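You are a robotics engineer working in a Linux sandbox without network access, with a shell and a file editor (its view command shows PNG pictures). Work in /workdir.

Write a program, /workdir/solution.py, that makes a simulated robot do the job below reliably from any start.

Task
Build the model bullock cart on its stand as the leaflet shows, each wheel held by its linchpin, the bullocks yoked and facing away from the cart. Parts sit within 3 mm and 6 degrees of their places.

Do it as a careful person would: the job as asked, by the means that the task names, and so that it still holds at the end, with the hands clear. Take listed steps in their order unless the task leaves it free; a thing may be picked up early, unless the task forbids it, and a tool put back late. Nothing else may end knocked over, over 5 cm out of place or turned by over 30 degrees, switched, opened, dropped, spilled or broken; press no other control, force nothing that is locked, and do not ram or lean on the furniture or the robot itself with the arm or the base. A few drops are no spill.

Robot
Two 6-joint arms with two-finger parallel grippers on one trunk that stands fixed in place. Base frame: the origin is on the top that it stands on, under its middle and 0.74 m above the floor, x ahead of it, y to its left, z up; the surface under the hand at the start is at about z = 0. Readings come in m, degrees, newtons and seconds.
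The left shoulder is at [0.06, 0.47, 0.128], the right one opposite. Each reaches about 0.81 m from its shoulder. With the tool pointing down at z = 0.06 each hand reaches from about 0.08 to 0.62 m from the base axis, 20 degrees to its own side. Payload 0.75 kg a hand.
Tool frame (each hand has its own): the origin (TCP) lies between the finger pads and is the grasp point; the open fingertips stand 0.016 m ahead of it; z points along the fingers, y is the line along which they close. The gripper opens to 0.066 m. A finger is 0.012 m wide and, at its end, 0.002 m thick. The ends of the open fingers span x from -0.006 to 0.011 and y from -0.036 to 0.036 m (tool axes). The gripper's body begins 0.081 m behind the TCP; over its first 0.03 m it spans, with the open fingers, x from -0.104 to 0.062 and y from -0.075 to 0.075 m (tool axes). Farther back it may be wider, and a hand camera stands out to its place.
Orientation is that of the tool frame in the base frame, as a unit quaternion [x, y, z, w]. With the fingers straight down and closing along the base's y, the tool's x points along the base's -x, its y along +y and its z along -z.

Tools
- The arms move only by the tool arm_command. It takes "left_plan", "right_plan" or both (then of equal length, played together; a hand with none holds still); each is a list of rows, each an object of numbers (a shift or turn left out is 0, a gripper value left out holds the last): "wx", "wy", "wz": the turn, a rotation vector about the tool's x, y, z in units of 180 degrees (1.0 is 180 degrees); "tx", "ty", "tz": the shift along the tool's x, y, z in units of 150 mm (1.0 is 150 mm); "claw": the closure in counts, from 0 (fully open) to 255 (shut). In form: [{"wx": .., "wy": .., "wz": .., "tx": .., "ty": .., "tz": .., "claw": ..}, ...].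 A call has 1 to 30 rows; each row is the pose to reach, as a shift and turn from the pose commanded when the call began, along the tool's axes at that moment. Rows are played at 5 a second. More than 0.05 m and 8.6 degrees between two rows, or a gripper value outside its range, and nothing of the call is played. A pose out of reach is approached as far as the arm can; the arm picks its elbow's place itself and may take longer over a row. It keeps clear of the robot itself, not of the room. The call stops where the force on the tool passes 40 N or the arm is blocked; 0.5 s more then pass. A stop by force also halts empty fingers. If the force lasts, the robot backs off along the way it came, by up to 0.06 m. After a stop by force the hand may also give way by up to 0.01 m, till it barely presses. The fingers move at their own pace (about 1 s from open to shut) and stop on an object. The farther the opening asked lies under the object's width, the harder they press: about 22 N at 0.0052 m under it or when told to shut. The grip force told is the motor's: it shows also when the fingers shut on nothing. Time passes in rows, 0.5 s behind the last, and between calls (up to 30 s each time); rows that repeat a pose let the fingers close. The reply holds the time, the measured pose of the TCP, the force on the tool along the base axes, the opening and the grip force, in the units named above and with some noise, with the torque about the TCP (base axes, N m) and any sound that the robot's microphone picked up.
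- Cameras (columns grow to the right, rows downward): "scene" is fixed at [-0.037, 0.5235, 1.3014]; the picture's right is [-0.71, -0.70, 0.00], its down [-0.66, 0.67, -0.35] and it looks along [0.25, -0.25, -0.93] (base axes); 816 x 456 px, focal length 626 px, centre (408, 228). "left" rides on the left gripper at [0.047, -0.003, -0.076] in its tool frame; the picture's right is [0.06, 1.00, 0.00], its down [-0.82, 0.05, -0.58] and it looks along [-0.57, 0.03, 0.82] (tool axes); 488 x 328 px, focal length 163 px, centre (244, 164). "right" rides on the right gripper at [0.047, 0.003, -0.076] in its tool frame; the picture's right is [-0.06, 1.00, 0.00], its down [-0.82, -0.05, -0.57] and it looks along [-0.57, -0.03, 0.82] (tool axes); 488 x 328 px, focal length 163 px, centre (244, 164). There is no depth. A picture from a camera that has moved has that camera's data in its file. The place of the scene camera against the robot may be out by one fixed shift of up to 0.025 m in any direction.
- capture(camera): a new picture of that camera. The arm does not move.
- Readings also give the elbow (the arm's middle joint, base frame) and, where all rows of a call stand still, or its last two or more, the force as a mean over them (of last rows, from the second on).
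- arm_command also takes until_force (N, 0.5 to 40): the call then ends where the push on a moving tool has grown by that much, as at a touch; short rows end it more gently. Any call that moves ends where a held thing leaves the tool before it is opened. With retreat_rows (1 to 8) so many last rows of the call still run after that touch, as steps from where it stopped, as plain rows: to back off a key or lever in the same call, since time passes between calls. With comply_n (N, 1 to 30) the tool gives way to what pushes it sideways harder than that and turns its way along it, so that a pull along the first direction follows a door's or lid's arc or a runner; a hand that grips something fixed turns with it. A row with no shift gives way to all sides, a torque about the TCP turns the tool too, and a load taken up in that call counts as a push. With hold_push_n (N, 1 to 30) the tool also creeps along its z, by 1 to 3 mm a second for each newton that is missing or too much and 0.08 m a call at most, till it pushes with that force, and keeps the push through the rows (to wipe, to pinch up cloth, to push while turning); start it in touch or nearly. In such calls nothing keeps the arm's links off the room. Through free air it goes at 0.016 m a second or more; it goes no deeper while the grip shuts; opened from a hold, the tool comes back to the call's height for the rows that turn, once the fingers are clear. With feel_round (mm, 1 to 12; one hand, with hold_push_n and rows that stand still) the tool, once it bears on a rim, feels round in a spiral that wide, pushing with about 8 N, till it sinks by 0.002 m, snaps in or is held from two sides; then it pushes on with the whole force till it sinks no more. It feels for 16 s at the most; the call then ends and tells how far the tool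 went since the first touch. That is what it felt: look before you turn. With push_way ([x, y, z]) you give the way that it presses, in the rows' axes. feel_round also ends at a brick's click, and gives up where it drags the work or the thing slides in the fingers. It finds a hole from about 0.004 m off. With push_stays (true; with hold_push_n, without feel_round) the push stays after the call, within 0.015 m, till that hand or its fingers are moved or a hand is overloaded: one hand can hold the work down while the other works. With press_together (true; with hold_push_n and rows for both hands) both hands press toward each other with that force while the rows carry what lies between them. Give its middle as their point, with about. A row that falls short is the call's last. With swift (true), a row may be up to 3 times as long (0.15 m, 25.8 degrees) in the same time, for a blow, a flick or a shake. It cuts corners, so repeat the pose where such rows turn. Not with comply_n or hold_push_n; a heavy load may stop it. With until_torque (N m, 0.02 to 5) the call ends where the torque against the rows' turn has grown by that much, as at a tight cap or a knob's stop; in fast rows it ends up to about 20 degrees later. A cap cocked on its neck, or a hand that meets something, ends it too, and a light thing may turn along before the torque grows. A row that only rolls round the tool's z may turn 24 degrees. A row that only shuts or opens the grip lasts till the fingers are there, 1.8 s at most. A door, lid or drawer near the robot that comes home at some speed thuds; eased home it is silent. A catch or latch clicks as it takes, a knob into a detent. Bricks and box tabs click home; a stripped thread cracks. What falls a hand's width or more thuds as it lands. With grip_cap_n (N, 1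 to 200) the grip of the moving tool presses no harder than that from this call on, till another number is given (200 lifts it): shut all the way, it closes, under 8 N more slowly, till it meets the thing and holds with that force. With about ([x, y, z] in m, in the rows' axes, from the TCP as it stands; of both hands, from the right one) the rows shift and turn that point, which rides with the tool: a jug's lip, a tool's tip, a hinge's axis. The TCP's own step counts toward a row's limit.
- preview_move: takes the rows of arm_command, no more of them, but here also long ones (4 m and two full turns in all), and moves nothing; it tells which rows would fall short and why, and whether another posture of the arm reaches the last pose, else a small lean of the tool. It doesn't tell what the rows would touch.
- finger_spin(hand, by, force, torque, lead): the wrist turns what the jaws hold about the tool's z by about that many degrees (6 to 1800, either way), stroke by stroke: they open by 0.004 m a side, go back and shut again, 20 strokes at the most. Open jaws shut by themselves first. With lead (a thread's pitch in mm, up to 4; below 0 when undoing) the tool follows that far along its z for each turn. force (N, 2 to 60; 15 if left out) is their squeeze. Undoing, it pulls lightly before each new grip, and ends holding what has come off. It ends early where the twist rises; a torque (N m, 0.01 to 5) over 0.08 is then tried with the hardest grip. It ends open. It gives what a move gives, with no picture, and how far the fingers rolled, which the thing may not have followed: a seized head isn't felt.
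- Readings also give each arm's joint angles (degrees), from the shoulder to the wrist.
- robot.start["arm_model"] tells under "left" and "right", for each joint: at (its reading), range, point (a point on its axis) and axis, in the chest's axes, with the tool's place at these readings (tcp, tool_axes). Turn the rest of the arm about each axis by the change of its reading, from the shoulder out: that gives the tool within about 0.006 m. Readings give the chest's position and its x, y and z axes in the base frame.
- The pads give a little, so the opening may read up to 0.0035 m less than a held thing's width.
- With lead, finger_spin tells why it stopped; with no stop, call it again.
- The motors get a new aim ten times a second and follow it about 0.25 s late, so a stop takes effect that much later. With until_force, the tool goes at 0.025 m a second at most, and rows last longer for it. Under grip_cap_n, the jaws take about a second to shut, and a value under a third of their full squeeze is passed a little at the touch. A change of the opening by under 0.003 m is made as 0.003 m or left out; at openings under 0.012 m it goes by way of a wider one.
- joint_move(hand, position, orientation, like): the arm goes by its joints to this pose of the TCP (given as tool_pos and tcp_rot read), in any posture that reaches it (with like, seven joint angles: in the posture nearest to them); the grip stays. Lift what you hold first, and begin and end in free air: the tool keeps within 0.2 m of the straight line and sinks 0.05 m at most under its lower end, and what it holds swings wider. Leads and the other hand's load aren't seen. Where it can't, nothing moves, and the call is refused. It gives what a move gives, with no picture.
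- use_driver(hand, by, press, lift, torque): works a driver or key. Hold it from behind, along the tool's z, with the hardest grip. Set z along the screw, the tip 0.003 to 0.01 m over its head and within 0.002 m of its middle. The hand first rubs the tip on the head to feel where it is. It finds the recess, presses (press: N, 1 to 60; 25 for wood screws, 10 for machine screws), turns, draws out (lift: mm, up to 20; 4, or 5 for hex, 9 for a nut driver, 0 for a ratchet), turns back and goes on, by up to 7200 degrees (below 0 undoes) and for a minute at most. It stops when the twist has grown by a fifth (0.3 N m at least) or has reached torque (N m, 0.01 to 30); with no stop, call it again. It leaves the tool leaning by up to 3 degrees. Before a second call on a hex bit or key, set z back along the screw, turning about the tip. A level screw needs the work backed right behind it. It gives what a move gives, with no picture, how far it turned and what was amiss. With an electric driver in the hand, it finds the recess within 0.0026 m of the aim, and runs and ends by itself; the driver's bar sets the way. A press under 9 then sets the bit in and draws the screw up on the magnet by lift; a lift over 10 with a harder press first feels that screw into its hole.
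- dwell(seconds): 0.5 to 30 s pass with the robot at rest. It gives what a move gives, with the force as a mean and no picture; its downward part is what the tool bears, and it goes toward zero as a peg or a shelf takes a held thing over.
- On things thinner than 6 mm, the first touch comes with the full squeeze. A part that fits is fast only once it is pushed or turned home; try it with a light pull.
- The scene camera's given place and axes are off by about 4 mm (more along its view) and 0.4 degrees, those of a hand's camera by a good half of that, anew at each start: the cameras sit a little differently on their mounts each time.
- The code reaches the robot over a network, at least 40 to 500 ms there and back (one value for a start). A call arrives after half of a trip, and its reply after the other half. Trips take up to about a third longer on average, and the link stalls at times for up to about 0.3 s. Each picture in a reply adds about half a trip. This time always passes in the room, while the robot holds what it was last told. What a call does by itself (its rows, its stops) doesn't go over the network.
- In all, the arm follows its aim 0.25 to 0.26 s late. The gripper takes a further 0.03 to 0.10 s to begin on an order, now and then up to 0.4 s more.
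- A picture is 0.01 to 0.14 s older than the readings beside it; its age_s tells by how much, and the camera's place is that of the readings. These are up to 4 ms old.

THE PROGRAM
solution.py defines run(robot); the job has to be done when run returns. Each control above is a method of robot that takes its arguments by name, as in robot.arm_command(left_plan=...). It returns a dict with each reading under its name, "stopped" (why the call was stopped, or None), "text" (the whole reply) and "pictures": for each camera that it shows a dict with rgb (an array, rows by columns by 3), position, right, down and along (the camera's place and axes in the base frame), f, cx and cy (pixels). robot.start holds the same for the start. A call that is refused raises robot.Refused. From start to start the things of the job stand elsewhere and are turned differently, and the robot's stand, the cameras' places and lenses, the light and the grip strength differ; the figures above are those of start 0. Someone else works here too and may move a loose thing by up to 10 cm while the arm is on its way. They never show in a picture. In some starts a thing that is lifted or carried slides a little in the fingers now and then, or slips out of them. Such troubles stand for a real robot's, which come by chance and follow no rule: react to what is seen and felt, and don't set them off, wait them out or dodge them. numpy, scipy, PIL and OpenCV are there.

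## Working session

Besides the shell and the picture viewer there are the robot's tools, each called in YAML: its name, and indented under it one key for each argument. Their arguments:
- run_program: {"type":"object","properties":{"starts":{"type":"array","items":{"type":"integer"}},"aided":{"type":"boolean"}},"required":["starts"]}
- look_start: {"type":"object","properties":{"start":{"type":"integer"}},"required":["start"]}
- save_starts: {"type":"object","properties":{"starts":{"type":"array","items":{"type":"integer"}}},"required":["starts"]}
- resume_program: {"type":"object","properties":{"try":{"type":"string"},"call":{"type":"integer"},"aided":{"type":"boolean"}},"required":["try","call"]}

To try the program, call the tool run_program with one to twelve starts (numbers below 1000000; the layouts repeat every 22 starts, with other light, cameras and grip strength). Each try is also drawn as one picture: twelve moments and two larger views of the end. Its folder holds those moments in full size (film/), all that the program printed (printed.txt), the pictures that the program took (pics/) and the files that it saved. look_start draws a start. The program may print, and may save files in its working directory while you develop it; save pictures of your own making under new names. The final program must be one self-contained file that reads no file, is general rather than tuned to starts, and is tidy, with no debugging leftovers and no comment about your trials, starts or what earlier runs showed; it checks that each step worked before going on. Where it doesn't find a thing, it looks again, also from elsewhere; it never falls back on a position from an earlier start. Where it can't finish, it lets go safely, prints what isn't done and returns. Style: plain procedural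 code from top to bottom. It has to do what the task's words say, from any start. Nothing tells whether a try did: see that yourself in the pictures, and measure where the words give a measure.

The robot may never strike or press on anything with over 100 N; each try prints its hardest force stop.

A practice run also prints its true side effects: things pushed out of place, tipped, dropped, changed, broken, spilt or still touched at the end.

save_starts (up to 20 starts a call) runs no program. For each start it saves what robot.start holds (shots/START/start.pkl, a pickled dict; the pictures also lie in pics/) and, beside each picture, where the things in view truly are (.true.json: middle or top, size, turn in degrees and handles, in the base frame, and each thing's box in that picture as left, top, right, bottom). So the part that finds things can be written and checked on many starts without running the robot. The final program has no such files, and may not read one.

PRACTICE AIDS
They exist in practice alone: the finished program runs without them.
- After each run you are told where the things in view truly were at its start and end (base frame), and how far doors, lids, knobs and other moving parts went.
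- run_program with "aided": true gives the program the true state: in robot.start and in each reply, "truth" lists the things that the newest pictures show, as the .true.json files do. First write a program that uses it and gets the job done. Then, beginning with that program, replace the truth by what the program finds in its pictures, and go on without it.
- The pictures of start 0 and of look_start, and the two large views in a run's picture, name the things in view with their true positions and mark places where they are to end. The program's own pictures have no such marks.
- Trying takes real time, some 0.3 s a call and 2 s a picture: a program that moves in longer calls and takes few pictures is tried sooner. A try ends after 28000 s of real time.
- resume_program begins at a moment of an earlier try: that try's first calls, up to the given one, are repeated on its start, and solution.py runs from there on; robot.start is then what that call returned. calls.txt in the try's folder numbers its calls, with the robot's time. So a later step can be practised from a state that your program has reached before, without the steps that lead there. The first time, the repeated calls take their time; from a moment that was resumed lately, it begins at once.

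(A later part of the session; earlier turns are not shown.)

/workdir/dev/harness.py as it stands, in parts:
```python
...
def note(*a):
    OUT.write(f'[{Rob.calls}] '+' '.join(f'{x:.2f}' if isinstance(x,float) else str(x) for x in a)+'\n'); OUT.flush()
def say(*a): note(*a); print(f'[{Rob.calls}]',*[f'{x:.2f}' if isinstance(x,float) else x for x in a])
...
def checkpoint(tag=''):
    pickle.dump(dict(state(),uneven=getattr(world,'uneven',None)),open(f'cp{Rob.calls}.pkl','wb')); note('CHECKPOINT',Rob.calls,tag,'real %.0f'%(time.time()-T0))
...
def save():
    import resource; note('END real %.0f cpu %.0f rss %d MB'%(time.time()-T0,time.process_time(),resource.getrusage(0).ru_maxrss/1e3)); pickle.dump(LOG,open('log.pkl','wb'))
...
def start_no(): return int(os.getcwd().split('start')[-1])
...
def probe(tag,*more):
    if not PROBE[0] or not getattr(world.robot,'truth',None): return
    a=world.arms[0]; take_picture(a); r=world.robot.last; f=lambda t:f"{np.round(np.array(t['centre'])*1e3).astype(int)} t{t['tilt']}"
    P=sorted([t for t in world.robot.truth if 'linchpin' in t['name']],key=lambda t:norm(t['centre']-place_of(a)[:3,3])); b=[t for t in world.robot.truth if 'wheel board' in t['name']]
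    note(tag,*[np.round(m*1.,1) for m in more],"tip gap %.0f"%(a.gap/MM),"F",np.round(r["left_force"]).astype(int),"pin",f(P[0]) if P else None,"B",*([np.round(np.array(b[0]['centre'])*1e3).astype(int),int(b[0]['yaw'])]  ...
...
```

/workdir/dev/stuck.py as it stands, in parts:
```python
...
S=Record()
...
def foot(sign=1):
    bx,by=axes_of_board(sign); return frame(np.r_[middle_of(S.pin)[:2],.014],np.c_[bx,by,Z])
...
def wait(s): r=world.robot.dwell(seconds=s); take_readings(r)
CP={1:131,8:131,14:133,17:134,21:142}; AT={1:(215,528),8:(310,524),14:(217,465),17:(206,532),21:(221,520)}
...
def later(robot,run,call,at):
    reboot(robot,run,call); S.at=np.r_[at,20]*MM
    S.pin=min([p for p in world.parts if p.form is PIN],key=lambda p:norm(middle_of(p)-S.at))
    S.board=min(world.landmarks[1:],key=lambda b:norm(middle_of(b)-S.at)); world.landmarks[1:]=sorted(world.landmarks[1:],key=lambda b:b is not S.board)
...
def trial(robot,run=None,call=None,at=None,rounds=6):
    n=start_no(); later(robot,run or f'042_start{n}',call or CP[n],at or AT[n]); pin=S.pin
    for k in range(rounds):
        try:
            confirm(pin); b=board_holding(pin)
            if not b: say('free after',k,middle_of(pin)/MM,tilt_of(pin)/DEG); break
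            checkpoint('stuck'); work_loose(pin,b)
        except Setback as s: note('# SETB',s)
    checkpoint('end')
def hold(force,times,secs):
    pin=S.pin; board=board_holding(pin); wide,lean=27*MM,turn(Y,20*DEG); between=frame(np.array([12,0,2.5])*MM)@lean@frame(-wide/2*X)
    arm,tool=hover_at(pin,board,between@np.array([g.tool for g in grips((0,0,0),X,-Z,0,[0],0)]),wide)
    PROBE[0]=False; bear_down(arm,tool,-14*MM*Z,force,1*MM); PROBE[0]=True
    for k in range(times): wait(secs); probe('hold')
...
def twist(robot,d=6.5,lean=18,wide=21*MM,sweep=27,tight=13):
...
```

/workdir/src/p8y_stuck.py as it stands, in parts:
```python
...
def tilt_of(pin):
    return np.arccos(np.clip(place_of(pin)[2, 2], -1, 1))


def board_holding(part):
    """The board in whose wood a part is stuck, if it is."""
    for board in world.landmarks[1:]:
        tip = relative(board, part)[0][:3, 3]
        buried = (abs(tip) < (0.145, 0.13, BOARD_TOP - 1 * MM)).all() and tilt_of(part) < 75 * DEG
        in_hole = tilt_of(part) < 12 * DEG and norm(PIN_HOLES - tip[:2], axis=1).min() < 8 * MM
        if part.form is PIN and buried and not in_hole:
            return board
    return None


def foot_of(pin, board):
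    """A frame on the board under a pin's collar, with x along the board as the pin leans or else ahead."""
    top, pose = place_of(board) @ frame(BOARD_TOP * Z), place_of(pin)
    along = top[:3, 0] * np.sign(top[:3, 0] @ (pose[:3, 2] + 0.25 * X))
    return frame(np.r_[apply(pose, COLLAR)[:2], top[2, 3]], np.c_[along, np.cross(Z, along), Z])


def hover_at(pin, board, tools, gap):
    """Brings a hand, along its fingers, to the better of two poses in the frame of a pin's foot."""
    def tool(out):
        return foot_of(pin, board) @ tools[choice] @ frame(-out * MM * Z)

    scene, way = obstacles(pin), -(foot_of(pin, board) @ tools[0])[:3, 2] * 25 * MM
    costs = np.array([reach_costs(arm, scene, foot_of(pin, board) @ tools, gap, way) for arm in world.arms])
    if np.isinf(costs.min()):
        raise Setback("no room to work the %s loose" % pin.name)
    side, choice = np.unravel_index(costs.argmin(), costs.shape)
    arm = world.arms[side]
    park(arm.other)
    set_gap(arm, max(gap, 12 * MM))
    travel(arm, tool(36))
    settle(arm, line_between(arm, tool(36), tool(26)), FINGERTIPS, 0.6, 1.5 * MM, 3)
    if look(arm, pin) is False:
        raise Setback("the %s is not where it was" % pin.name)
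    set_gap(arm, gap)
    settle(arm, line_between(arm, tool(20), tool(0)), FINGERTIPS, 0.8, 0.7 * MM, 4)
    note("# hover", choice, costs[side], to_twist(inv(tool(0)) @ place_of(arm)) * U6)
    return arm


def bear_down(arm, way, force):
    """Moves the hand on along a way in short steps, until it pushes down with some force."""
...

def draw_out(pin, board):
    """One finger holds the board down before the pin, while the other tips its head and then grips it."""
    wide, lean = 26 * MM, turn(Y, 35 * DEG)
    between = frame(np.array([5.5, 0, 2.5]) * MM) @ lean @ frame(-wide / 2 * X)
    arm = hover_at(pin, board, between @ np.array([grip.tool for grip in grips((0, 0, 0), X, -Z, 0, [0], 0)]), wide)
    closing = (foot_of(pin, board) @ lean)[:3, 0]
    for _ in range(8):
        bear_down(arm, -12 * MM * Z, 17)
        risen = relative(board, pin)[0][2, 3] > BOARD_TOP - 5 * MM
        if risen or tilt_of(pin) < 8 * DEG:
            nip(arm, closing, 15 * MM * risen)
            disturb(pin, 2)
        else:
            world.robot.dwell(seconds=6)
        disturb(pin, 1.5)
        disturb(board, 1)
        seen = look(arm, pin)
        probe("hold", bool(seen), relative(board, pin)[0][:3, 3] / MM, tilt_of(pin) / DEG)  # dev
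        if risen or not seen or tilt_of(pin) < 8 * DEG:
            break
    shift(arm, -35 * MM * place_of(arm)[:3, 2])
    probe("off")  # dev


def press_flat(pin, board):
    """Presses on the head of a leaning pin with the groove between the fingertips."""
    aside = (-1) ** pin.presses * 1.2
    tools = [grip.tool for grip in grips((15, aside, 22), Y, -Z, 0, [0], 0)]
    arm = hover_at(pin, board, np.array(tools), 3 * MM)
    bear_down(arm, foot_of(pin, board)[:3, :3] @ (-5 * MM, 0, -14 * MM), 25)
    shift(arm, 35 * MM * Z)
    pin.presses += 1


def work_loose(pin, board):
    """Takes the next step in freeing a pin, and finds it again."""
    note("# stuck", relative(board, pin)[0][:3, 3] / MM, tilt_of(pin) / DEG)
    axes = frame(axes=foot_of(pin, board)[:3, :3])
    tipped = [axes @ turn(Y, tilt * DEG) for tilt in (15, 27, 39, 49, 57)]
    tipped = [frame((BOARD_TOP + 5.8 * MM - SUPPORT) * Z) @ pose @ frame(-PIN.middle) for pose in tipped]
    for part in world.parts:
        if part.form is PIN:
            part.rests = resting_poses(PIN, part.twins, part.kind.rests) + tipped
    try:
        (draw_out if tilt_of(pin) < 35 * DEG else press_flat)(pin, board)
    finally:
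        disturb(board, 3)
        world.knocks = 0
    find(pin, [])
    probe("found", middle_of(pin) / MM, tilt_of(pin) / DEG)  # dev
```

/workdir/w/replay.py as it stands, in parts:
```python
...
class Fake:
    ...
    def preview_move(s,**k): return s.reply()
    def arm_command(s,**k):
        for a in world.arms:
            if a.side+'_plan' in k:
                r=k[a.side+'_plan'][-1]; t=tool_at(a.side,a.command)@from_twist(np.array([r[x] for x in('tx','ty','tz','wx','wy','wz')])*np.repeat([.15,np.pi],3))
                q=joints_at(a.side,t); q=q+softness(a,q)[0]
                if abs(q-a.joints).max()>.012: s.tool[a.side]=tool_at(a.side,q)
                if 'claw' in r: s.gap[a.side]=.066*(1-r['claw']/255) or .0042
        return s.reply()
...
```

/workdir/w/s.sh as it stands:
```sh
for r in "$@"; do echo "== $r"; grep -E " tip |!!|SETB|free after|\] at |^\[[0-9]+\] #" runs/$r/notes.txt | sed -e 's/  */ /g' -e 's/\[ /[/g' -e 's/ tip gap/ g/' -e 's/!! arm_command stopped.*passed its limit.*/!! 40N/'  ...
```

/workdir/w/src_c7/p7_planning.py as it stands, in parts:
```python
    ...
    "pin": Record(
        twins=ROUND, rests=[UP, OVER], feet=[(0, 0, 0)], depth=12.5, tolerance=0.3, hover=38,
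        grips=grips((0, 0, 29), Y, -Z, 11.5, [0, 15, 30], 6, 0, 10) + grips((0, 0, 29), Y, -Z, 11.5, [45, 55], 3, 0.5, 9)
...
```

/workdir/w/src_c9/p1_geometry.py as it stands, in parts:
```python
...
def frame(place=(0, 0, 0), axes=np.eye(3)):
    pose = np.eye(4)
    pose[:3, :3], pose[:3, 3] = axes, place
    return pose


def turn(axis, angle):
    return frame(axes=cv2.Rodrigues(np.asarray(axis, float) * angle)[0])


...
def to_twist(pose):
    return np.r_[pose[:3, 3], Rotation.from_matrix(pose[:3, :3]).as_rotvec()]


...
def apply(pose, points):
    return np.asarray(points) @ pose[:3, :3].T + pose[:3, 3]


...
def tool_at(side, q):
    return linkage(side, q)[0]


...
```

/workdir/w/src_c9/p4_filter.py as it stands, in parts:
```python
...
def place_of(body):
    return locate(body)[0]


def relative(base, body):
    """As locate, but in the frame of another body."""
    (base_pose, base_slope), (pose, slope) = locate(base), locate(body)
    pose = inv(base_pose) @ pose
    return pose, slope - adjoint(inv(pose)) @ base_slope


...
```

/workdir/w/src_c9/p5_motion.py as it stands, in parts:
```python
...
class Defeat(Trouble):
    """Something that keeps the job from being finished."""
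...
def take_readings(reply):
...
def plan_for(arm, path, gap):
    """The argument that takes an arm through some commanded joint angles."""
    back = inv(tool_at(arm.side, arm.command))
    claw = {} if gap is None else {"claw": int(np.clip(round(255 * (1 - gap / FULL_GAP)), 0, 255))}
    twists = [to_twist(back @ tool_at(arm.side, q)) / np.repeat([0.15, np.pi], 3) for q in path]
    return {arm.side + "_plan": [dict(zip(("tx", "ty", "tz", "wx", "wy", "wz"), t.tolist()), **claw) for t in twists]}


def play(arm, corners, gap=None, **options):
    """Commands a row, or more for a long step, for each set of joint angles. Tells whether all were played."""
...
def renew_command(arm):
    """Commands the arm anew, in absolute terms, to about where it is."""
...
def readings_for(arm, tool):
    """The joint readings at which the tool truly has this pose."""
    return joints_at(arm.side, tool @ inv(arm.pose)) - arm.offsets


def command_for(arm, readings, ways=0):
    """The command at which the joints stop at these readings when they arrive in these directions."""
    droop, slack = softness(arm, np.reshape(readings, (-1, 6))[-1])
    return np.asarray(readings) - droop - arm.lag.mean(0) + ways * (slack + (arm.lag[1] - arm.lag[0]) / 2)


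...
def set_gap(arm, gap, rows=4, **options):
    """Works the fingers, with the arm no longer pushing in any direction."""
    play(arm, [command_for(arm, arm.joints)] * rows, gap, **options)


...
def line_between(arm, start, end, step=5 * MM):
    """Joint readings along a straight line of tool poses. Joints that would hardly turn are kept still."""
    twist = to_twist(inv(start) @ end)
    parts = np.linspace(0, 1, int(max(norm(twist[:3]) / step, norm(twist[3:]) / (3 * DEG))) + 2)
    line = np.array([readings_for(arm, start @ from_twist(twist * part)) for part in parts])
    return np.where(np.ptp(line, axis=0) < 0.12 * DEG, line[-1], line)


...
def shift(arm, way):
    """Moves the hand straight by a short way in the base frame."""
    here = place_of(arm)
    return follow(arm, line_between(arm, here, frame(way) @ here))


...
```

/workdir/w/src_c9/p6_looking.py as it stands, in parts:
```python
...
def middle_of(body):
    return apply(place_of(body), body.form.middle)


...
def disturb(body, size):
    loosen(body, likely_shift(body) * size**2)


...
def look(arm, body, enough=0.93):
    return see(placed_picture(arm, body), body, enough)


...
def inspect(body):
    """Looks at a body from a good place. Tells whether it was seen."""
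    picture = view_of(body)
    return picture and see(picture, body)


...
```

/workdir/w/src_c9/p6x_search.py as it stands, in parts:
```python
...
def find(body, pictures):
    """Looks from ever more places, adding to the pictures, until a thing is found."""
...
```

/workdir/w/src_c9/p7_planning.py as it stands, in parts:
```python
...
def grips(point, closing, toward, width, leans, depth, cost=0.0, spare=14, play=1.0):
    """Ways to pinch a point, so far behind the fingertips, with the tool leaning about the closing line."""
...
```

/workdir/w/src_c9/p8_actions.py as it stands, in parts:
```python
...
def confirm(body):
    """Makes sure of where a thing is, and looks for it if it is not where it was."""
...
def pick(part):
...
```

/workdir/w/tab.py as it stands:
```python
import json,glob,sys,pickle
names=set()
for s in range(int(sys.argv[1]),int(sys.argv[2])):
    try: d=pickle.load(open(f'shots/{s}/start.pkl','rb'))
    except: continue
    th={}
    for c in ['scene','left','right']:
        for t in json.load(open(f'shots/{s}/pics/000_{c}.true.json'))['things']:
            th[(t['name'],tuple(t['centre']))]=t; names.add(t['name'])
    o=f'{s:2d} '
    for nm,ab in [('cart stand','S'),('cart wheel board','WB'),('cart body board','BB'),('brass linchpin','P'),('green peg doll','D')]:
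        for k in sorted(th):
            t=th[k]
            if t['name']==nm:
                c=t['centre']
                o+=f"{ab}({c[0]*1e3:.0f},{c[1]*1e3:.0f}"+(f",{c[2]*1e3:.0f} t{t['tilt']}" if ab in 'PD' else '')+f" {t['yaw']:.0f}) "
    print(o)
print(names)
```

```bash
cd /workdir; cat >> dev/stuck.py <<'EOF'
def slide_board(pin,board,dist=35):
    F=foot_of(pin,board); spot=apply(inv(F)@place_of(board),np.array([-85,0,14])*MM)/MM
    arm=hover_at(pin,board,np.array([g.tool for g in grips(spot+(0,0,3),Y,-Z,0,[0],0)]),8*MM)
    bear_down(arm,-12*MM*Z,12); here=place_of(arm); extra=arm.command-command_for(arm,arm.joints)
    line=line_between(arm,here,frame(F[:3,0]*dist*MM)@here)
    play(arm,list(command_for(arm,line,np.sign(line[-1]-line[0]))+extra)); probe('slid'); shift(arm,35*MM*Z)
    for b in (pin,board): b.pose=frame(F[:3,0]*dist*MM)@b.pose
    disturb(board,3); disturb(pin,4); set_gap(arm,.03); inspect(board); confirm(pin)
def twist4(robot,s=-1,rounds=3,lean=18,sweep=20,tight=12.3,slide=35,hold=5):
  n=start_no(); later(robot,f'042_start{n}',CP[n],AT[n]); pin=S.pin; confirm(pin); board=board_holding(pin); wide=21*MM
  if slide: slide_board(pin,board,slide); checkpoint('slid')
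  for rnd in range(rounds):
    if tilt_of(pin)>13*DEG: break
    F=foot_of(pin,board); d=s*np.sign(F[0,0])
    L=turn(Y,d*lean*DEG); start=frame(np.array([6.5*d,0,2.5])*MM)@L@frame(-d*wide/2*X)
    arm=hover_at(pin,board,start@np.array([g.tool for g in grips((0,0,0),X,-Z,0,[0],0)]),wide); probe('at')
    P=foot_of(pin,board)@frame(2.75*MM*X*d); here=place_of(arm)
    T=[P@turn(Y,d*a*DEG)@inv(P)@here for a in np.linspace(0,sweep,5)]
    line=np.array([readings_for(arm,t) for t in T])
    C=list(command_for(arm,line,np.sign(line[-1]-line[0])))
    out=[command_for(arm,readings_for(arm,frame(3*MM*Z)@T[-1]@frame(-k*MM*Z)@turn(X,0))) for k in (0,8,16)]+[command_for(arm,readings_for(arm,frame(30*MM*Z)@T[2]))]
    plan=plan_for(arm,C[:1]+C+C[-1:]*2+out,tight*MM)
    for row in plan['left_plan'][-4:]: row['claw']=int(255*(1-22/66))
    r=world.robot.arm_command(**plan); take_readings(r); arm.command=out[-1]
    if r['stopped']:
        world.robot.arm_command(left_plan=[dict(tz=-.05*k,claw=170) for k in (1,2,3,4)]); take_readings(world.robot.last)
    renew_command(arm); probe('turned'); wait(8); probe('waited')
    disturb(board,2); disturb(pin,3); confirm(pin)
  checkpoint('tipped')
  if hold:
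    F=foot_of(pin,board); d=np.sign(F[0,0])
    arm=hover_at(pin,board,np.array([g.tool for g in grips((28*d,0,3),Y,-Z,0,[0],0)]),1*MM); bear_down(arm,-16*MM*Z,15)
    for k in range(hold): wait(8); probe('hold')
    checkpoint('held'); shift(arm,35*MM*Z); probe('off'); wait(10); probe('later')
  checkpoint('end')
EOF
cat > solution.py <<'EOF'
import sys; sys.path.insert(0,'/workdir/dev')
from stuck import *
def run(robot):
  try: twist4(robot)
  finally: save()
EOF
```

```text
(no output)
```

resume_program:
  try: "042_start21"
  call: 142
  aided: true

```text
start 21: the program crashed; ended at 313 s after 22 calls; force stops 1, the hardest at 40 N; side effects: none; picture: runs/082_start21/film.png
truly, at the start (base frame, m): cart stand middle [0.306, 0.183, 0.04], turned -90.0 degrees; cart wheel middle [0.405, 0.525, 0.044], turned 0.0 degrees; brass linchpin middle [0.221, 0.52, 0.02], turned 51.0 degrees; cart side rail middle [0.377, -0.121, 0.026], turned -92.0 degrees; cart wheel middle [0.405, 0.45, 0.044], turned 0.0 degrees; brass linchpin middle [0.193, 0.476, 0.006], turned -12.0 degrees; cart side rail middle [0.374, -0.176, 0.026], turned -92.0 degrees; white toy bullock middle [0.394, 0.37, 0.047], turned -90.0 degrees; black toy bullock middle [0.378, -0.062, 0.047], turned -92.0 degrees; cart bed middle [0.316, 0.006, 0.035], turned -92.0 degrees; cart yoke middle [0.227, -0.12, 0.027], turned -92.0 degrees; green peg doll middle [0.251, 0.627, 0.021], turned -111.0 degrees; cart body board middle [0.309, -0.074, 0.011], turned -92.0 degrees; green cloth middle [0.388, -0.278, 0.024], its own corners [[0.388, -0.267, 0.001], [0.304, -0.326, 0.002], [0.439, -0.246, 0.033], [0.515, -0.295, 0.001]], 17% lying open; cart leaflet middle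 [0.605, 0.209, 0.133], turned -90.0 degrees; yellow plug middle [0.259, -0.392, 0.02], turned -90.0 degrees
truly, at the end (base frame, m): cart stand middle [0.308, 0.18, 0.04], turned -91.0 degrees; cart wheel middle [0.374, 0.223, 0.057], turned 179.0 degrees; brass linchpin middle [0.221, 0.52, 0.02], turned 51.0 degrees; cart side rail middle [0.377, -0.121, 0.026], turned -92.0 degrees; cart wheel middle [0.372, 0.135, 0.057], turned 179.0 degrees; brass linchpin middle [0.193, 0.476, 0.006], turned -12.0 degrees; cart side rail middle [0.374, -0.176, 0.026], turned -92.0 degrees; white toy bullock middle [0.395, 0.37, 0.047], turned -90.0 degrees; black toy bullock middle [0.378, -0.062, 0.047], turned -92.0 degrees; cart bed middle [0.316, 0.006, 0.035], turned -92.0 degrees; cart yoke middle [0.227, -0.12, 0.027], turned -92.0 degrees; green peg doll middle [0.251, 0.627, 0.021], turned -111.0 degrees; cart wheel board middle [0.345, 0.45, 0.007], turned -90.0 degrees; yellow plug middle [0.259, -0.434, 0.02], turned -90.0 degrees; yellow plug middle [0.259, -0.392, 0.02], turned -90.0 degrees; green plug middle [0.259, -0.476, 0.02], turned -90.0 degrees
Traceback (most recent call last):
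  File "solution.py", line 4, in run
    try: twist4(robot)
         ~~~~~~^^^^^^^
  File "/workdir/dev/stuck.py", line 393, in twist4
    arm=hover_at(pin,board,start@np.array([g.tool for g in grips((0,0,0),X,-Z,0,[0],0)]),wide); probe('at')
  File "/workdir/src/p8y_stuck.py", line 41, in hover_at
    raise Setback("no room to work the %s loose" % pin.name)
lib.Setback: no room to work the left linchpin loose
```

```bash
cd /workdir; sh w/s.sh 082_start21
```

```text
== 082_start21
[150] # hover 0 [0.53 inf] [-0.41 -0.43 -0.29 0. -0.15 -0.07]
[155] down g 9 F [-2 0 14] pin [193 476 6] t90 B [345 450 7] -90
[156] !! 40N
[158] slid g 9 F [2 -1 -2] pin [193 476 6] t90 B [345 450 7] -90
```

```bash
cd /workdir; python3 - <<'EOF'
import sys; sys.path.insert(0,'w'); from sub import *
sub('dev/stuck.py',"""np.array([-85,0,14])*MM)/MM
    arm=hover_at(pin,board,np.array([g.tool for g in grips(spot+(0,0,3),Y,-Z,0,[0],0)]),8*MM)
    bear_down(arm,-12*MM*Z,12); here=place_of(arm); extra=arm.command-command_for(arm,arm.joints)
    line=line_between(arm,here,frame(F[:3,0]*dist*MM)@here)
    play(arm,list(command_for(arm,line,np.sign(line[-1]-line[0]))+extra)); probe('slid'); shift(arm,35*MM*Z)""","""np.array([-149,-12,14])*MM)/MM
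    arm=hover_at(pin,board,np.array([g.tool for g in grips(spot+(0,0,-6),Y,-Z,0,[0],0)]),8*MM)
    shift(arm,F[:3,0]*(dist+4)*MM); probe('slid'); shift(arm,35*MM*Z)""")
EOF
```

```text
(no output)
```

resume_program:
  try: "042_start21"
  call: 142
  aided: true

```text
start 21: the program crashed; ended at 330 s after 26 calls; force stops 0; side effects: none; picture: runs/083_start21/film.png
truly, at the start (base frame, m): cart stand middle [0.306, 0.183, 0.04], turned -90.0 degrees; cart wheel middle [0.405, 0.525, 0.044], turned 0.0 degrees; brass linchpin middle [0.221, 0.52, 0.02], turned 51.0 degrees; cart side rail middle [0.377, -0.121, 0.026], turned -92.0 degrees; cart wheel middle [0.405, 0.45, 0.044], turned 0.0 degrees; brass linchpin middle [0.193, 0.476, 0.006], turned -12.0 degrees; cart side rail middle [0.374, -0.176, 0.026], turned -92.0 degrees; white toy bullock middle [0.394, 0.37, 0.047], turned -90.0 degrees; black toy bullock middle [0.378, -0.062, 0.047], turned -92.0 degrees; cart bed middle [0.316, 0.006, 0.035], turned -92.0 degrees; cart yoke middle [0.227, -0.12, 0.027], turned -92.0 degrees; green peg doll middle [0.251, 0.627, 0.021], turned -111.0 degrees; cart body board middle [0.309, -0.074, 0.011], turned -92.0 degrees; green cloth middle [0.388, -0.278, 0.024], its own corners [[0.388, -0.267, 0.001], [0.304, -0.326, 0.002], [0.439, -0.246, 0.033], [0.515, -0.295, 0.001]], 17% lying open; cart leaflet middle [0.605, 0.209, 0.133], turned -90.0 degrees; yellow plug middle [0.259, -0.392, 0.02], turned -90.0 degrees
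truly, at the end (base frame, m): cart stand middle [0.308, 0.18, 0.04], turned -91.0 degrees; cart wheel middle [0.374, 0.223, 0.057], turned 179.0 degrees; brass linchpin middle [0.255, 0.52, 0.02], turned 51.0 degrees; cart side rail middle [0.377, -0.121, 0.026], turned -92.0 degrees; cart wheel middle [0.372, 0.135, 0.057], turned 179.0 degrees; brass linchpin middle [0.193, 0.476, 0.006], turned -12.0 degrees; cart side rail middle [0.374, -0.176, 0.026], turned -92.0 degrees; white toy bullock middle [0.427, 0.369, 0.047], turned -90.0 degrees; black toy bullock middle [0.378, -0.062, 0.047], turned -92.0 degrees; cart bed middle [0.316, 0.006, 0.035], turned -92.0 degrees; cart yoke middle [0.227, -0.12, 0.027], turned -92.0 degrees; green peg doll middle [0.251, 0.627, 0.021], turned -111.0 degrees; cart wheel board middle [0.379, 0.45, 0.007], turned -90.0 degrees; yellow plug middle [0.259, -0.434, 0.02], turned -90.0 degrees; white plug middle [0.259, 0.704, 0.02], turned -90.0 degrees; yellow plug middle [0.259, -0.392, 0.02], turned -90.0 degrees
Traceback (most recent call last):
  File "solution.py", line 4, in run
    try: twist4(robot)
         ~~~~~~^^^^^^^
  File "/workdir/dev/stuck.py", line 391, in twist4
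    arm=hover_at(pin,board,start@np.array([g.tool for g in grips((0,0,0),X,-Z,0,[0],0)]),wide); probe('at')
  File "/workdir/src/p8y_stuck.py", line 51, in hover_at
    settle(arm, line_between(arm, tool(20), tool(0)), FINGERTIPS, 0.8, 0.7 * MM, 4)
    ~~~~~~^^^^^^^^^^^^^^^^^^^^^^^^^^^^^^^^^^^^^^^^^^^^^^^^^^^^^^^^^^^^^^^^^^^^^^^^^
  File "/workdir/src/p5_motion.py", line 308, in settle
    raise Setback("the %s arm was stopped near its goal" % arm.side)
lib.Setback: the left arm was stopped near its goal
```

```bash
cd /workdir; sh w/s.sh 083_start21
```

```text
== 083_start21
[153] # hover 0 [1.82 inf] [0.38 -0.29 0.21 -0.04 -0.21 0.04]
[155] slid g 9 F [-14 1 14] pin [193 476 6] t90 B [379 450 7] -90
[167] !! arm_command None t: 329.3 left hand out of reach, approached as far as the arm can: row 9 (row 9: the arm would meet
```

```bash
cd /workdir; grep -E "!!|CHECK" runs/083_start21/notes.txt | cut -c1-420; cat >> dev/stuck.py <<'EOF'
def ask(robot,run,call,at):
    later(robot,run,call,at); pin=S.pin; board=board_holding(pin); arm=world.arms[0]; set_gap(arm,.015)
    for k,g in enumerate(grips((0,0,0),X,-Z,0,[0],0)):
      for lean in (-8,-12,-16,-20,-25,-30,-38):
        T=foot_of(pin,board)@frame(6*MM*Z)@turn(Y,lean*DEG)@g.tool; q=readings_for(arm,T)
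        path=list(np.linspace(arm.command,command_for(arm,q),8)[1:])
        t=world.robot.preview_move(**plan_for(arm,path,None))['text']; note('#',k,lean,np.round(q/DEG),t[:110].replace('\n',' '))
EOF
```

```text
[161] CHECKPOINT 161 slid real 18
[167] !! arm_command None t: 329.3 left hand out of reach, approached as far as the arm can: row 9 (row 9: the arm would meet the robot's body; short by 0.003 m and 0.0 degrees) left joints allow a turn about the tool's z of: [0.0, 0.0]
```

```bash
cd /workdir; cat > solution.py <<'EOF'
import sys; sys.path.insert(0,'/workdir/dev')
from stuck import *
def run(robot):
  try: ask(robot,'083_start21',161,(255,520))
  finally: save()
EOF
```

```text
(no output)
```

resume_program:
  try: "083_start21"
  call: 161
  aided: true

```text
start 21: the program ran to its end; ended at 323 s after 15 calls; force stops 0; side effects: none; picture: runs/084_start21/film.png
truly, at the start (base frame, m): cart stand middle [0.306, 0.183, 0.04], turned -90.0 degrees; cart wheel middle [0.405, 0.525, 0.044], turned 0.0 degrees; brass linchpin middle [0.221, 0.52, 0.02], turned 51.0 degrees; cart side rail middle [0.377, -0.121, 0.026], turned -92.0 degrees; cart wheel middle [0.405, 0.45, 0.044], turned 0.0 degrees; brass linchpin middle [0.193, 0.476, 0.006], turned -12.0 degrees; cart side rail middle [0.374, -0.176, 0.026], turned -92.0 degrees; white toy bullock middle [0.394, 0.37, 0.047], turned -90.0 degrees; black toy bullock middle [0.378, -0.062, 0.047], turned -92.0 degrees; cart bed middle [0.316, 0.006, 0.035], turned -92.0 degrees; cart yoke middle [0.227, -0.12, 0.027], turned -92.0 degrees; green peg doll middle [0.251, 0.627, 0.021], turned -111.0 degrees; cart body board middle [0.309, -0.074, 0.011], turned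 -92.0 degrees; green cloth middle [0.388, -0.278, 0.024], its own corners [[0.388, -0.267, 0.001], [0.304, -0.326, 0.002], [0.439, -0.246, 0.033], [0.515, -0.295, 0.001]], 17% lying open; cart leaflet middle [0.605, 0.209, 0.133], turned -90.0 degrees; yellow plug middle [0.259, -0.392, 0.02], turned -90.0 degrees
truly, at the end (base frame, m): cart stand middle [0.308, 0.18, 0.04], turned -91.0 degrees; cart wheel middle [0.374, 0.223, 0.057], turned 179.0 degrees; brass linchpin middle [0.255, 0.52, 0.02], turned 51.0 degrees; cart side rail middle [0.377, -0.121, 0.026], turned -92.0 degrees; cart wheel middle [0.372, 0.135, 0.057], turned 179.0 degrees; brass linchpin middle [0.193, 0.476, 0.006], turned -12.0 degrees; cart side rail middle [0.374, -0.176, 0.026], turned -92.0 degrees; white toy bullock middle [0.427, 0.369, 0.047], turned -90.0 degrees; black toy bullock middle [0.378, -0.062, 0.047], turned -92.0 degrees; cart bed middle [0.316, 0.006, 0.035], turned -92.0 degrees; cart yoke middle [0.227, -0.12, 0.027], turned -92.0 degrees; green peg doll middle [0.251, 0.627, 0.021], turned -111.0 degrees; cart wheel board middle [0.379, 0.45, 0.007], turned -90.0 degrees; yellow plug middle [0.259, -0.434, 0.02], turned -90.0 degrees; yellow plug middle [0.259, -0.392, 0.02], turned -90.0 degrees; green plug middle [0.259, -0.476, 0.02], turned -90.0 degrees
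```

```bash
cd /workdir; W=170 sh w/s.sh 084_start21
```

```text
== 084_start21
[163] # 0 -8 [14. -20. 61. -0. 44. 108.] every row is in reach
[164] # 0 -12 [15. -23. 64. -3. 40. 111.] every row is in reach
[165] # 0 -16 [16. -26. 67. -6. 36. 115.] every row is in reach
[166] # 0 -20 [18. -28. 70. -10. 32. 121.] left hand would fall short: row 7 (row 7: the arm would meet the robot's body; short by 0.003 m and 12.0 degre
[167] # 0 -25 [21. -31. 73. -18. 28. 130.] left hand would fall short: row 6, 7 (row 6: the arm would meet the robot's body; short by 0.002 m and 9.0 deg
[168] # 0 -30 [24. -33. 76. -31. 25. 145.] left hand would fall short: row 5, 6, 7 (row 5: the arm would meet the robot's body; short by 0.001 m and 3.0 
[169] # 0 -38 [31. -35. 82. -61. 24. 181.] left hand would fall short: row 5, 6, 7 (row 5: the arm would meet the robot's body; short by 0.004 m and 11.0
[170] # 1 -8 [16. -20. 61. -1. 43. -69.] every row is in reach
[171] # 1 -12 [17. -22. 64. -3. 40. -66.] every row is in reach
[172] # 1 -16 [19. -25. 67. -7. 36. -61.] every row is in reach
[173] # 1 -20 [21. -27. 69. -12. 33. -55.] left hand would fall short: row 7 (row 7: the arm would meet the robot's body; short by 0.004 m and 9.0 degree
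[174] # 1 -25 [24. -30. 73. -21. 29. -44.] left hand would fall short: row 6, 7 (row 6: the arm would meet the robot's body; short by 0.003 m and 7.0 deg
[175] # 1 -30 [28. -32. 76. -34. 26. -29.] left hand would fall short: row 6, 7 (row 6: the arm would meet the robot's body; short by 0.007 m and 13.0 de
[176] # 1 -38 [35. -33. 81. -63. 26. 6.] left hand would fall short: row 5, 6, 7 (row 5: the arm would meet the robot's body; short by 0.004 m and 8.0 
```

```bash
cd /workdir; grep -n -i "rests" src/p7_planning.py | head; grep -n -B1 -A12 "^KINDS\|^def kind" src/p7_planning.py | head -70; grep -E "linchpin" runs/042_start1/notes.txt | head -12 | cut -c1-150;  grep -E "linchpin|#" runs/067_start1/notes.txt | head -12 | cut -c1-150
```

```text
27:# twins: turns after which a part looks the same. rests: turns (degrees) in which it may lie.
32:        twins=ROUND + [turn(Y, np.pi) @ spin for spin in ROUND], rests=[UP, OVER],
36:        twins=ROUND, rests=[UP, OVER, DOWN], feet=[(0, 0, 0)], depth=12.5, tolerance=0.3, hover=38,
43:        twins=[frame()], rests=[UP, OVER, (-90, 0, 0)],
51:        twins=[frame()], rests=[UP, DOWN], feet=[(x, 0, 0) for x in PEGS_X], depth=11.5, tolerance=0.45, hover=22,
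56:        twins=HALF_TURN, rests=[UP, OVER], feet=[(-42, 0, 0), (42, 0, 0)], depth=8, tolerance=0.27, hover=15,
60:        twins=ROUND, rests=[UP, OVER], feet=[(0, 0, 0)], depth=8, tolerance=0.5, hover=15,
64:        twins=HALF_TURN + [frame(10 * MM * Z) @ turn(axis, np.pi) for axis in (X, Y)], rests=[UP, (0, 90, 0)],
73:    part = new_thing(name, form, KINDS[kind].twins, KINDS[kind].rests)
299:        lying = chance.choice(part.rests) @ chance.choice(part.twins)
29-# hover: from how far above the seat it is lowered. All in millimetres.
30:KINDS = {
31-    "wheel": Record(
32-        twins=ROUND + [turn(Y, np.pi) @ spin for spin in ROUND], rests=[UP, OVER],
33-        feet=[(0, 0, 0)], depth=35.5, tolerance=0.7, hover=0,
34-        grips=grips((0, 36.5, 0), Z, -Y, 5.2, [0], 23.5, 0, 17) + grips((0, 0, 7), Y, -Z, 20.5, [0], 3, 1.5, 10)),
35-    "pin": Record(
36-        twins=ROUND, rests=[UP, OVER, DOWN], feet=[(0, 0, 0)], depth=12.5, tolerance=0.3, hover=38,
37-        grips=grips((0, 0, 29), Y, -Z, 11.5, [0, 15, 30], 6, 0, 10)
38-        + grips((0, 0, 29), Y, -Z, 11.5, [45, 55], 3, 0.5, 9)
39-        + grips((0, 0, 29), Y, -Z, 11.5, [70, 90, 105], 2.6, 0.3, 8)
40-        + grips((0, 0, 14), Y, -Z, 5.5, [70, 90, 110], 3.3, 0.5, 8, 0.6)
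41-        + [grip for x in (-2.5, 0, 2.5) for grip in grips((x, 0, 18.5), Z, Y, 37, [0], 3, 1 + abs(x) / 8, 10, 0.3)]),
42-    "bullock": Record(
[50] identify left linchpin True [1.96 1.64] [193.73 401.2    5.55]
[50] identify right linchpin True [1.32 1.24] [215.49 525.6   38.84]
[131] views left right linchpin 45 45 22.47 (np.float64(0.1094036229720252), np.float64(0.16940362297202521))
[133]  pic0 l right linchpin n73 s0.76 m0.70 e2.0 x1 
```

```bash
cd /workdir; cat w/v.py | head -30; python3 w/v.py 067_start1 0 500 1 "right linchpin"; python3 w/tab.py 0 22 | cut -c1-170 | head -30
```

```text
# v.py run idx,idx,a-b [size] [cols] [name to zoom on|-] 
import sys; sys.path.insert(0,'/workdir/dev')
from lib import *
L=load(sys.argv[1])
I=[]
for s in sys.argv[2].split(','):
    I+=list(range(int(s.split('-')[0]),int(s.split('-')[1])+1)) if '-' in s else [int(s)]
size=float(sys.argv[3]) if len(sys.argv)>3 else 1; cols=int(sys.argv[4]) if len(sys.argv)>4 else 3; name=sys.argv[5] if len(sys.argv)>5 else '-'; bare=len(sys.argv)>6
ims=[]
for i in I:
    if i>=len(L): continue
    e=L[i]; p=Record(rgb=e['rgb']); F=e['fits']
    if name=='-': ims.append(draw(p,[] if bare else F,size,text=f"{i} {e['side'][0]} "+' '.join(f.name[:6]+('' if f.ok else '!') for f in F)))
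    else:
        C=[f for f in F if name in f.name]
        if C: ims.append(zoom(p,[] if bare else F,int(size),f"{i} {e['side'][0]} "+C[-1].text,pad=22,centre=C[-1:]))
tile(ims,cols)
 0 S(328,199 -86) WB(345,450 -90) BB(347,-40 -91) P(191,578,6 t90 168) P(265,470,23 t0 -90) 
 1 S(306,190 -95) WB(345,450 -90) BB(329,-57 -94) P(194,403,6 t90 -180) P(215,528,23 t1 -164) D(219,594,21 t0 -124) 
 2 S(316,207 -85) BB(340,-72 -89) P(195,461,6 t90 5) P(209,560,20 t90 -42) D(233,616,21 t0 3) 
 3 S(325,208 -83) WB(345,450 -90) BB(304,-68 -89) D(398,641,21 t0 108) 
 4 S(344,190 -95) BB(338,-63 -88) P(191,495,6 t90 173) P(292,599,6 t90 34) D(194,544,21 t0 98) 
 5 S(335,168 -88) WB(345,400 -90) BB(287,-108 -79) P(174,415,6 t90 142) P(247,537,6 t90 -101) D(390,543,21 t0 131) 
 6 S(322,146 -90) BB(324,-115 -88) P(195,435,6 t90 -10) P(215,569,6 t90 -89) D(266,593,21 t0 29) 
 7 S(315,193 -89) WB(345,450 -90) BB(336,-62 -86) P(190,601,6 t90 -143) P(265,470,23 t0 -90) D(295,631,21 t0 -43) 
 8 S(313,203 -95) WB(339,447 -89) BB(326,-52 -84) P(258,465,23 t0 -89) P(310,524,20 t2 -15) D(382,611,21 t0 -102) 
 9 S(313,190 -94) BB(306,-61 -93) P(185,470,6 t90 -142) D(265,400,25 t0 -90) 
10 S(305,194 84) WB(345,450 -90) BB(352,-67 -90) P(173,568,6 t90 2) P(192,439,6 t90 0) D(265,400,25 t0 -90) 
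11 S(327,206 -84) BB(342,-74 -87) P(191,428,6 t90 -141) P(194,584,6 t90 -178) D(265,400,25 t0 -90) 
12 S(324,93 -84) BB(297,-162 -89) P(144,342,6 t90 -82) P(187,400,6 t90 -125) D(272,542,21 t0 153) 
13 S(306,157 -94) WB(345,400 -90) BB(346,-102 -90) P(186,348,6 t90 -1) P(194,487,6 t90 -171) D(299,586,21 t0 -120) 
14 S(327,197 -91) WB(334,445 -89) BB(332,-43 -88) P(217,465,20 t0 97) P(236,608,6 t90 -137) D(254,395,25 t0 -89) 
15 S(355,108 -92) BB(307,-165 -90) P(184,348,6 t90 -37) P(271,428,23 t0 -90) D(369,519,21 t0 110) 
16 S(316,101 -94) WB(345,350 -90) BB(343,-160 -94) P(176,335,6 t90 -57) P(265,430,23 t0 -90) D(265,300,25 t0 -90) 
17 S(333,206 -90) WB(309,444 -94) BB(332,-35 -93) P(206,532,20 t0 -178) P(245,397,20 t90 134) D(363,650,21 t0 -80) 
18 S(342,200 -80) WB(345,450 -90) BB(326,-70 -93) P(204,505,20 t90 90) P(219,604,6 t90 -91) D(265,400,25 t0 -90) 
19 S(335,202 -85) BB(319,-65 -82) P(186,409,6 t90 177) P(235,595,6 t90 81) D(194,527,21 t0 45) 
20 S(319,184 -90) BB(310,-76 -90) P(183,457,6 t90 -155) P(191,606,6 t90 -143) D(265,400,25 t0 -90) 
21 S(306,183 -90) BB(309,-74 -92) P(193,476,6 t90 -12) P(221,520,20 t0 51) D(251,627,21 t0 -111) 
{'cart bed', 'cart wheel', 'cart leaflet', 'cart stand', 'cart body board', 'brass linchpin', 'black toy bullock', 'yellow lead', 'green cloth', 'yellow plug', 'cart side
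```

View /workdir/w/a.png

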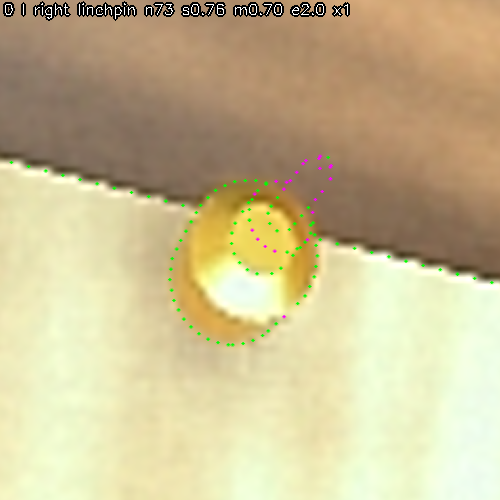

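```bash
cd /workdir; cp -r src w/src_c10; sed -n 1,28p src/p7_planning.py; sed -n 66,150p src/p7_planning.py
```

```text
# ---------------------------------------------------------------- the parts and how they may be held


def grips(point, closing, toward, width, leans, depth, cost=0.0, spare=14, play=1.0):
    """Ways to pinch a point, so far behind the fingertips, with the tool leaning about the closing line."""
    found = []
    for lean, s in itertools.product(leans, SIDES):
        ahead = apply(turn(closing, lean * DEG), toward)
        axes = np.c_[np.cross(s * closing, ahead), s * closing, ahead]
        tool = frame(np.array(point) * MM, axes) @ frame((depth * Z - TIP) * MM)
        found.append(Record(tool=tool, pinch=(TIP - depth * Z) * MM, width=width * MM, spare=spare * MM,
                            cost=cost, play=play))
    return found


def opening(grip):
    return min(grip.width + grip.spare, FULL_GAP)


ROUND = [turn(Z, angle * DEG) for angle in range(0, 360, 15)]
HALF_TURN = [frame(), turn(Z, np.pi)]
UP, OVER, DOWN = (0, 0, 0), (90, 0, 0), (180, 0, 0)
LEANS = range(-60, 61, 15)

# twins: turns after which a part looks the same. rests: turns (degrees) in which it may lie.
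# feet: points that enter its seat first. depth: how far they go in. tolerance: how well they are aimed.
        grips=grips((0, 0, 6), X, -Z, 13, [0, 15, 30, 45], 4) + grips((0, 25, 6), X, -Z, 13, LEANS, 4, 0.5)
        + grips((0, 30, 5), Z, X, 10, [-30, 0, 30], 4, 1)),
}


def new_part(name, kind, form, base, place, way=Z):
    """A part with its seat on a base; way is the direction in which it would come off."""
    part = new_thing(name, form, KINDS[kind].twins, KINDS[kind].rests)
    part.kind, part.base, part.way = KINDS[kind], base, way
    part.done, part.askew, part.tries, part.presses = False, False, 0, 0
    part.seat = frame(np.array(place) * MM) @ turn(X, np.pi / 2 if kind == "wheel" else 0)
    part.feet, part.depth = np.array(part.kind.feet) * MM, part.kind.depth * MM
    part.tolerance = part.kind.tolerance * MM
    part.blind = np.array([blindness(part, grip) for grip in part.kind.grips])
    return part


def blindness(part, grip):
    """A cost for a grip with which the hand's own camera cannot tell where the part's feet are."""
    arm = world.arms[0]
    view = inv(grip.tool @ arm.camera.pose)
    slope = outline(arm.lens, part.form, view, [(hand_shape(grip.width), inv(arm.camera.pose))]).slope
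    carry = adjoint(grip.tool @ frame(TIP * MM))
    doubt = inv(inv(carry @ SLIPPED @ carry.T) + slope.T @ slope / (1 + len(slope) / 50))
    feet = [adjoint(frame(-foot))[:2] for foot in part.feet]
    return 0.8 * np.log1p(max(np.trace(foot @ doubt @ foot.T) for foot in feet) ** 0.5 / part.tolerance)


def list_things():
    """The things of the job; the parts come in the leaflet's order."""
    stand, world.leaflet = new_thing("stand", STAND), new_thing("leaflet", LEAFLET)
    world.landmarks = [stand, new_thing("first board", BOARD, HALF_TURN), new_thing("second board", BOARD, HALF_TURN)]
    sides = (("left", 1), ("right", -1))
    parts = [new_part(side + " wheel", "wheel", WHEEL, stand, (AXLE_X, 44.3 * s, AXLE_Z), s * Y) for side, s in sides]
    parts += [new_part(side + " linchpin", "pin", PIN, stand, (AXLE_X, PIN_Y * s, 50.5)) for side, s in sides]
    parts += [new_part(coat + " bullock", "bullock", bullock(coat), stand, (72, y, 8))
              for coat, y in (("white", -32), ("black", 32))]
    bed = new_part("bed", "bed", BED, stand, (0, 0, 68))
    parts += [bed] + [new_part(side + " rail", "rail", RAIL, bed, (-75, 22 * s, 4)) for side, s in sides]
    parts += [new_part("doll", "doll", DOLL, bed, (-14, 0, 4)), new_part("yoke", "yoke", YOKE, bed, (YOKE_X, 0, 12))]
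    world.stand, world.bed, world.parts = stand, bed, parts


def nearest_seat(part):
    pose, seats = relative(part.base, part)[0], part.seat @ part.twins
    return seats[(seats[:, :3, :3] * pose[:3, :3]).sum((1, 2)).argmax()]


def misfit(part):
    """How far a part is out of its seat along its way and across it, and by what angle it is turned."""
    pose, seat = relative(part.base, part)[0], nearest_seat(part)
    off = apply(pose, part.form.middle) - apply(seat, part.form.middle)
    turned = to_twist(inv(seat) @ pose)[3:]
    out = off @ part.way
    return out, norm(off - out * part.way), norm(turned[:2] if len(part.twins) >= len(ROUND) else turned)


def is_seated(part):
    out, across, angle = misfit(part)
    if part.form is PIN:
        return bool(abs(out) < 2.4 * MM and across < 3.5 * MM and angle < 14 * DEG)
    return bool(max(abs(out), across) < 2.4 * MM and angle < max(4.8 * DEG, 3 * MM / part.form.radius))


def is_on_axle(part):
    out, across, _ = misfit(part)
    return part.way[2] == 0 and abs(out) < part.depth - 3 * MM and across < 4 * MM


# ---------------------------------------------------------------- planning

STAND_OFF, LET_GO, PASS_COST = 18 * MM, 7 * MM, 2.5


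def crowding(clear, least):
    """A cost for balls that are close to something; infinite if one is closer than least."""
    nearest = clear.min(-1)
    cost = np.log1p(np.exp(-np.maximum(clear, 0) / (1.5 * MM)).sum(-1) / 4) + np.clip(2 - nearest / MM, 0, 2)
    return np.where(nearest < least, np.inf, cost)


def cheapest(costs, count):
    return np.argsort(costs)[:min(count, np.isfinite(costs).sum())]
```

```bash
cd /workdir; python3 - <<'EOF'
import sys; sys.path.insert(0,'w'); from sub import *
sub('p7','twins=ROUND, rests=[UP, OVER, DOWN], feet=[(0, 0, 0)], depth=12.5','twins=ROUND, rests=[UP, OVER], feet=[(0, 0, 0)], depth=12.5')
sub('p7','part.done, part.askew, part.tries, part.presses = False, False, 0, 0','part.done, part.askew, part.tries, part.efforts = False, False, 0, 0')
fn('p5','plan_for','''
def plan_for(arm, path, gaps):
    """The argument that takes an arm through some commanded joint angles, with no gap, one gap or one for each."""
    back = inv(tool_at(arm.side, arm.command))
    twists = [to_twist(back @ tool_at(arm.side, q)) / np.repeat([0.15, np.pi], 3) for q in path]
    rows = [dict(zip(("tx", "ty", "tz", "wx", "wy", "wz"), twist.tolist())) for twist in twists]
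    for row, gap in zip(rows, [] if gaps is None else np.broadcast_to(gaps, len(rows))):
        row["claw"] = int(np.clip(round(255 * (1 - gap / FULL_GAP)), 0, 255))
    return {arm.side + "_plan": rows}
''')
fn('p8y','nip','''
def roll_over(pin, board):
    """Takes the head loosely between the fingers, rolls it along the board and lets go, all in one short stroke."""
    wide, snug = 21 * MM, 12.3 * MM
    astride = frame(np.array([6.5, 0, 2.5]) * MM) @ turn(Y, 18 * DEG) @ frame(-wide / 2 * X)
    arm = hover_at(pin, board, [astride @ tool for tool in fingers_at((0, 0, 0), X)], wide)
    pivot = foot_of(pin, board) @ frame(2.75 * MM * X)
    tools = [pivot @ turn(Y, angle * DEG) @ inv(pivot) @ place_of(arm) for angle in (0, 0, 7, 14, 21, 27, 27, 27)]
    tools += [frame(3 * MM * Z) @ tools[-1] @ frame(-back * MM * Z) for back in (0, 8, 20, 30)]
    line = np.array([readings_for(arm, tool) for tool in tools])
    path = command_for(arm, line, np.outer([1] * 8 + [0] * 4, np.sign(line[7] - line[0])))
    reply = world.robot.arm_command(**plan_for(arm, path, [snug] * 8 + [wide] * 4))
    take_readings(reply)
    renew_command(arm)
    if reply["stopped"]:
        back_off(arm, wide)
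    world.robot.dwell(seconds=5)
''')
fn('p8y','draw_out','''
def hold_board(pin, board):
    """Holds the board down beside a leaning pin, for as long as that goes on working its way out."""
    spots = [tool for spot in ((32, 0, 3), (20, 22, 3), (20, -22, 3)) for tool in fingers_at(spot, Y)]
    arm = hover_at(pin, board, spots, 1 * MM)
    bear_down(arm, -14 * MM * Z, 15)
    heights = [height_of(pin, board)]
    while len(heights) < 5 or heights[-1] > heights[-5] + 1 * MM:
        world.robot.dwell(seconds=5)
        disturb(pin, 1.5)
        seen = look(arm, pin)
        probe("hold", bool(seen), relative(board, pin)[0][:3, 3] / MM, tilt_of(pin) / DEG)  # dev
        if not seen or not board_holding(pin):
            break
        heights.append(height_of(pin, board))
    shift(arm, 35 * MM * Z)
''')
sub('p8y','''def board_holding(part):''','''def height_of(pin, board):
    return relative(board, pin)[0][2, 3]


def board_holding(part):''')
sub('p8y','BOARD_TOP - 1 * MM)).all()','BOARD_TOP - 4 * MM)).all()')
sub('p8y','''def hover_at(pin, board, tools, gap):
    """Brings a hand, along its fingers, to the better of two poses in the frame of a pin's foot."""''','''def fingers_at(point, closing):
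    """The two poses of a hand that points down with its fingertips at a point (mm)."""
    return [grip.tool for grip in grips(point, closing, -Z, 0, [0], 0)]


def back_off(arm, gap):
    """Opens the fingers and draws them back, also if a knock should stop them."""
    for _ in range(3):
        if play(arm, [command_for(arm, readings_for(arm, place_of(arm) @ frame(-30 * MM * Z)))] * 3, gap):
            return


def hover_at(pin, board, tools, gap):
    """Brings a hand, along its fingers, to the best of some poses in the frame of a pin's foot."""''')
fn('p8y','press_flat','''
def press_flat(pin, board):
    """Presses on the head of a pin that has toppled, with the groove between the fingertips."""
    arm = hover_at(pin, board, fingers_at((15, 1.2 * (-1) ** pin.efforts, 22), Y), 3 * MM)
    bear_down(arm, foot_of(pin, board)[:3, :3] @ (-5 * MM, 0, -14 * MM), 25)
    shift(arm, 35 * MM * Z)
''')
sub('p8y','''        (draw_out if tilt_of(pin) < 35 * DEG else press_flat)(pin, board)
    finally:
        disturb(board, 3)
        world.knocks = 0
    find(pin, [])''','''        (roll_over if tilt_of(pin) < 13 * DEG else hold_board if tilt_of(pin) < 40 * DEG else press_flat)(pin, board)
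    finally:
        probe("off")  # dev
        disturb(board, 3)
        disturb(pin, 2)
        world.knocks = 0
    if not inspect(pin):
        find(pin, [])''')
sub('p8y','''    note("# stuck",''','''    pin.efforts += 1
    if pin.efforts > 14:
        raise Defeat("the %s is stuck fast in its board" % pin.name)
    note("# stuck",''')
sub('dev/stuck.py',"at or AT[n]); pin=S.pin\n    for k in range(rounds):","at or AT[n]); pin=S.pin\n    if place_of(pin)[2,2]<-.5: find(pin,[])\n    for k in range(rounds):")
sub('dev/stuck.py',"if not b: say('free after',k,middle_of(pin)/MM,tilt_of(pin)/DEG); break","if not b: say('free after',k,middle_of(pin)/MM,tilt_of(pin)/DEG); checkpoint('free'); pick(pin); probe('picked'); break")
sub('dev/stuck.py',"except Setback as s: note('# SETB',s)\n    checkpoint('end')\ndef hold(","except (Setback,Loss) as s: note('# SETB',s)\n    checkpoint('end')\ndef hold(")
EOF
cat > solution.py <<'EOF'
import sys; sys.path.insert(0,'/workdir/dev')
from stuck import *
def run(robot):
  try: trial(robot,rounds=7)
  finally: save()
EOF
python3 -c "
import sys; sys.path.insert(0,'dev'); import stuck"
```

```text
(no output)
```

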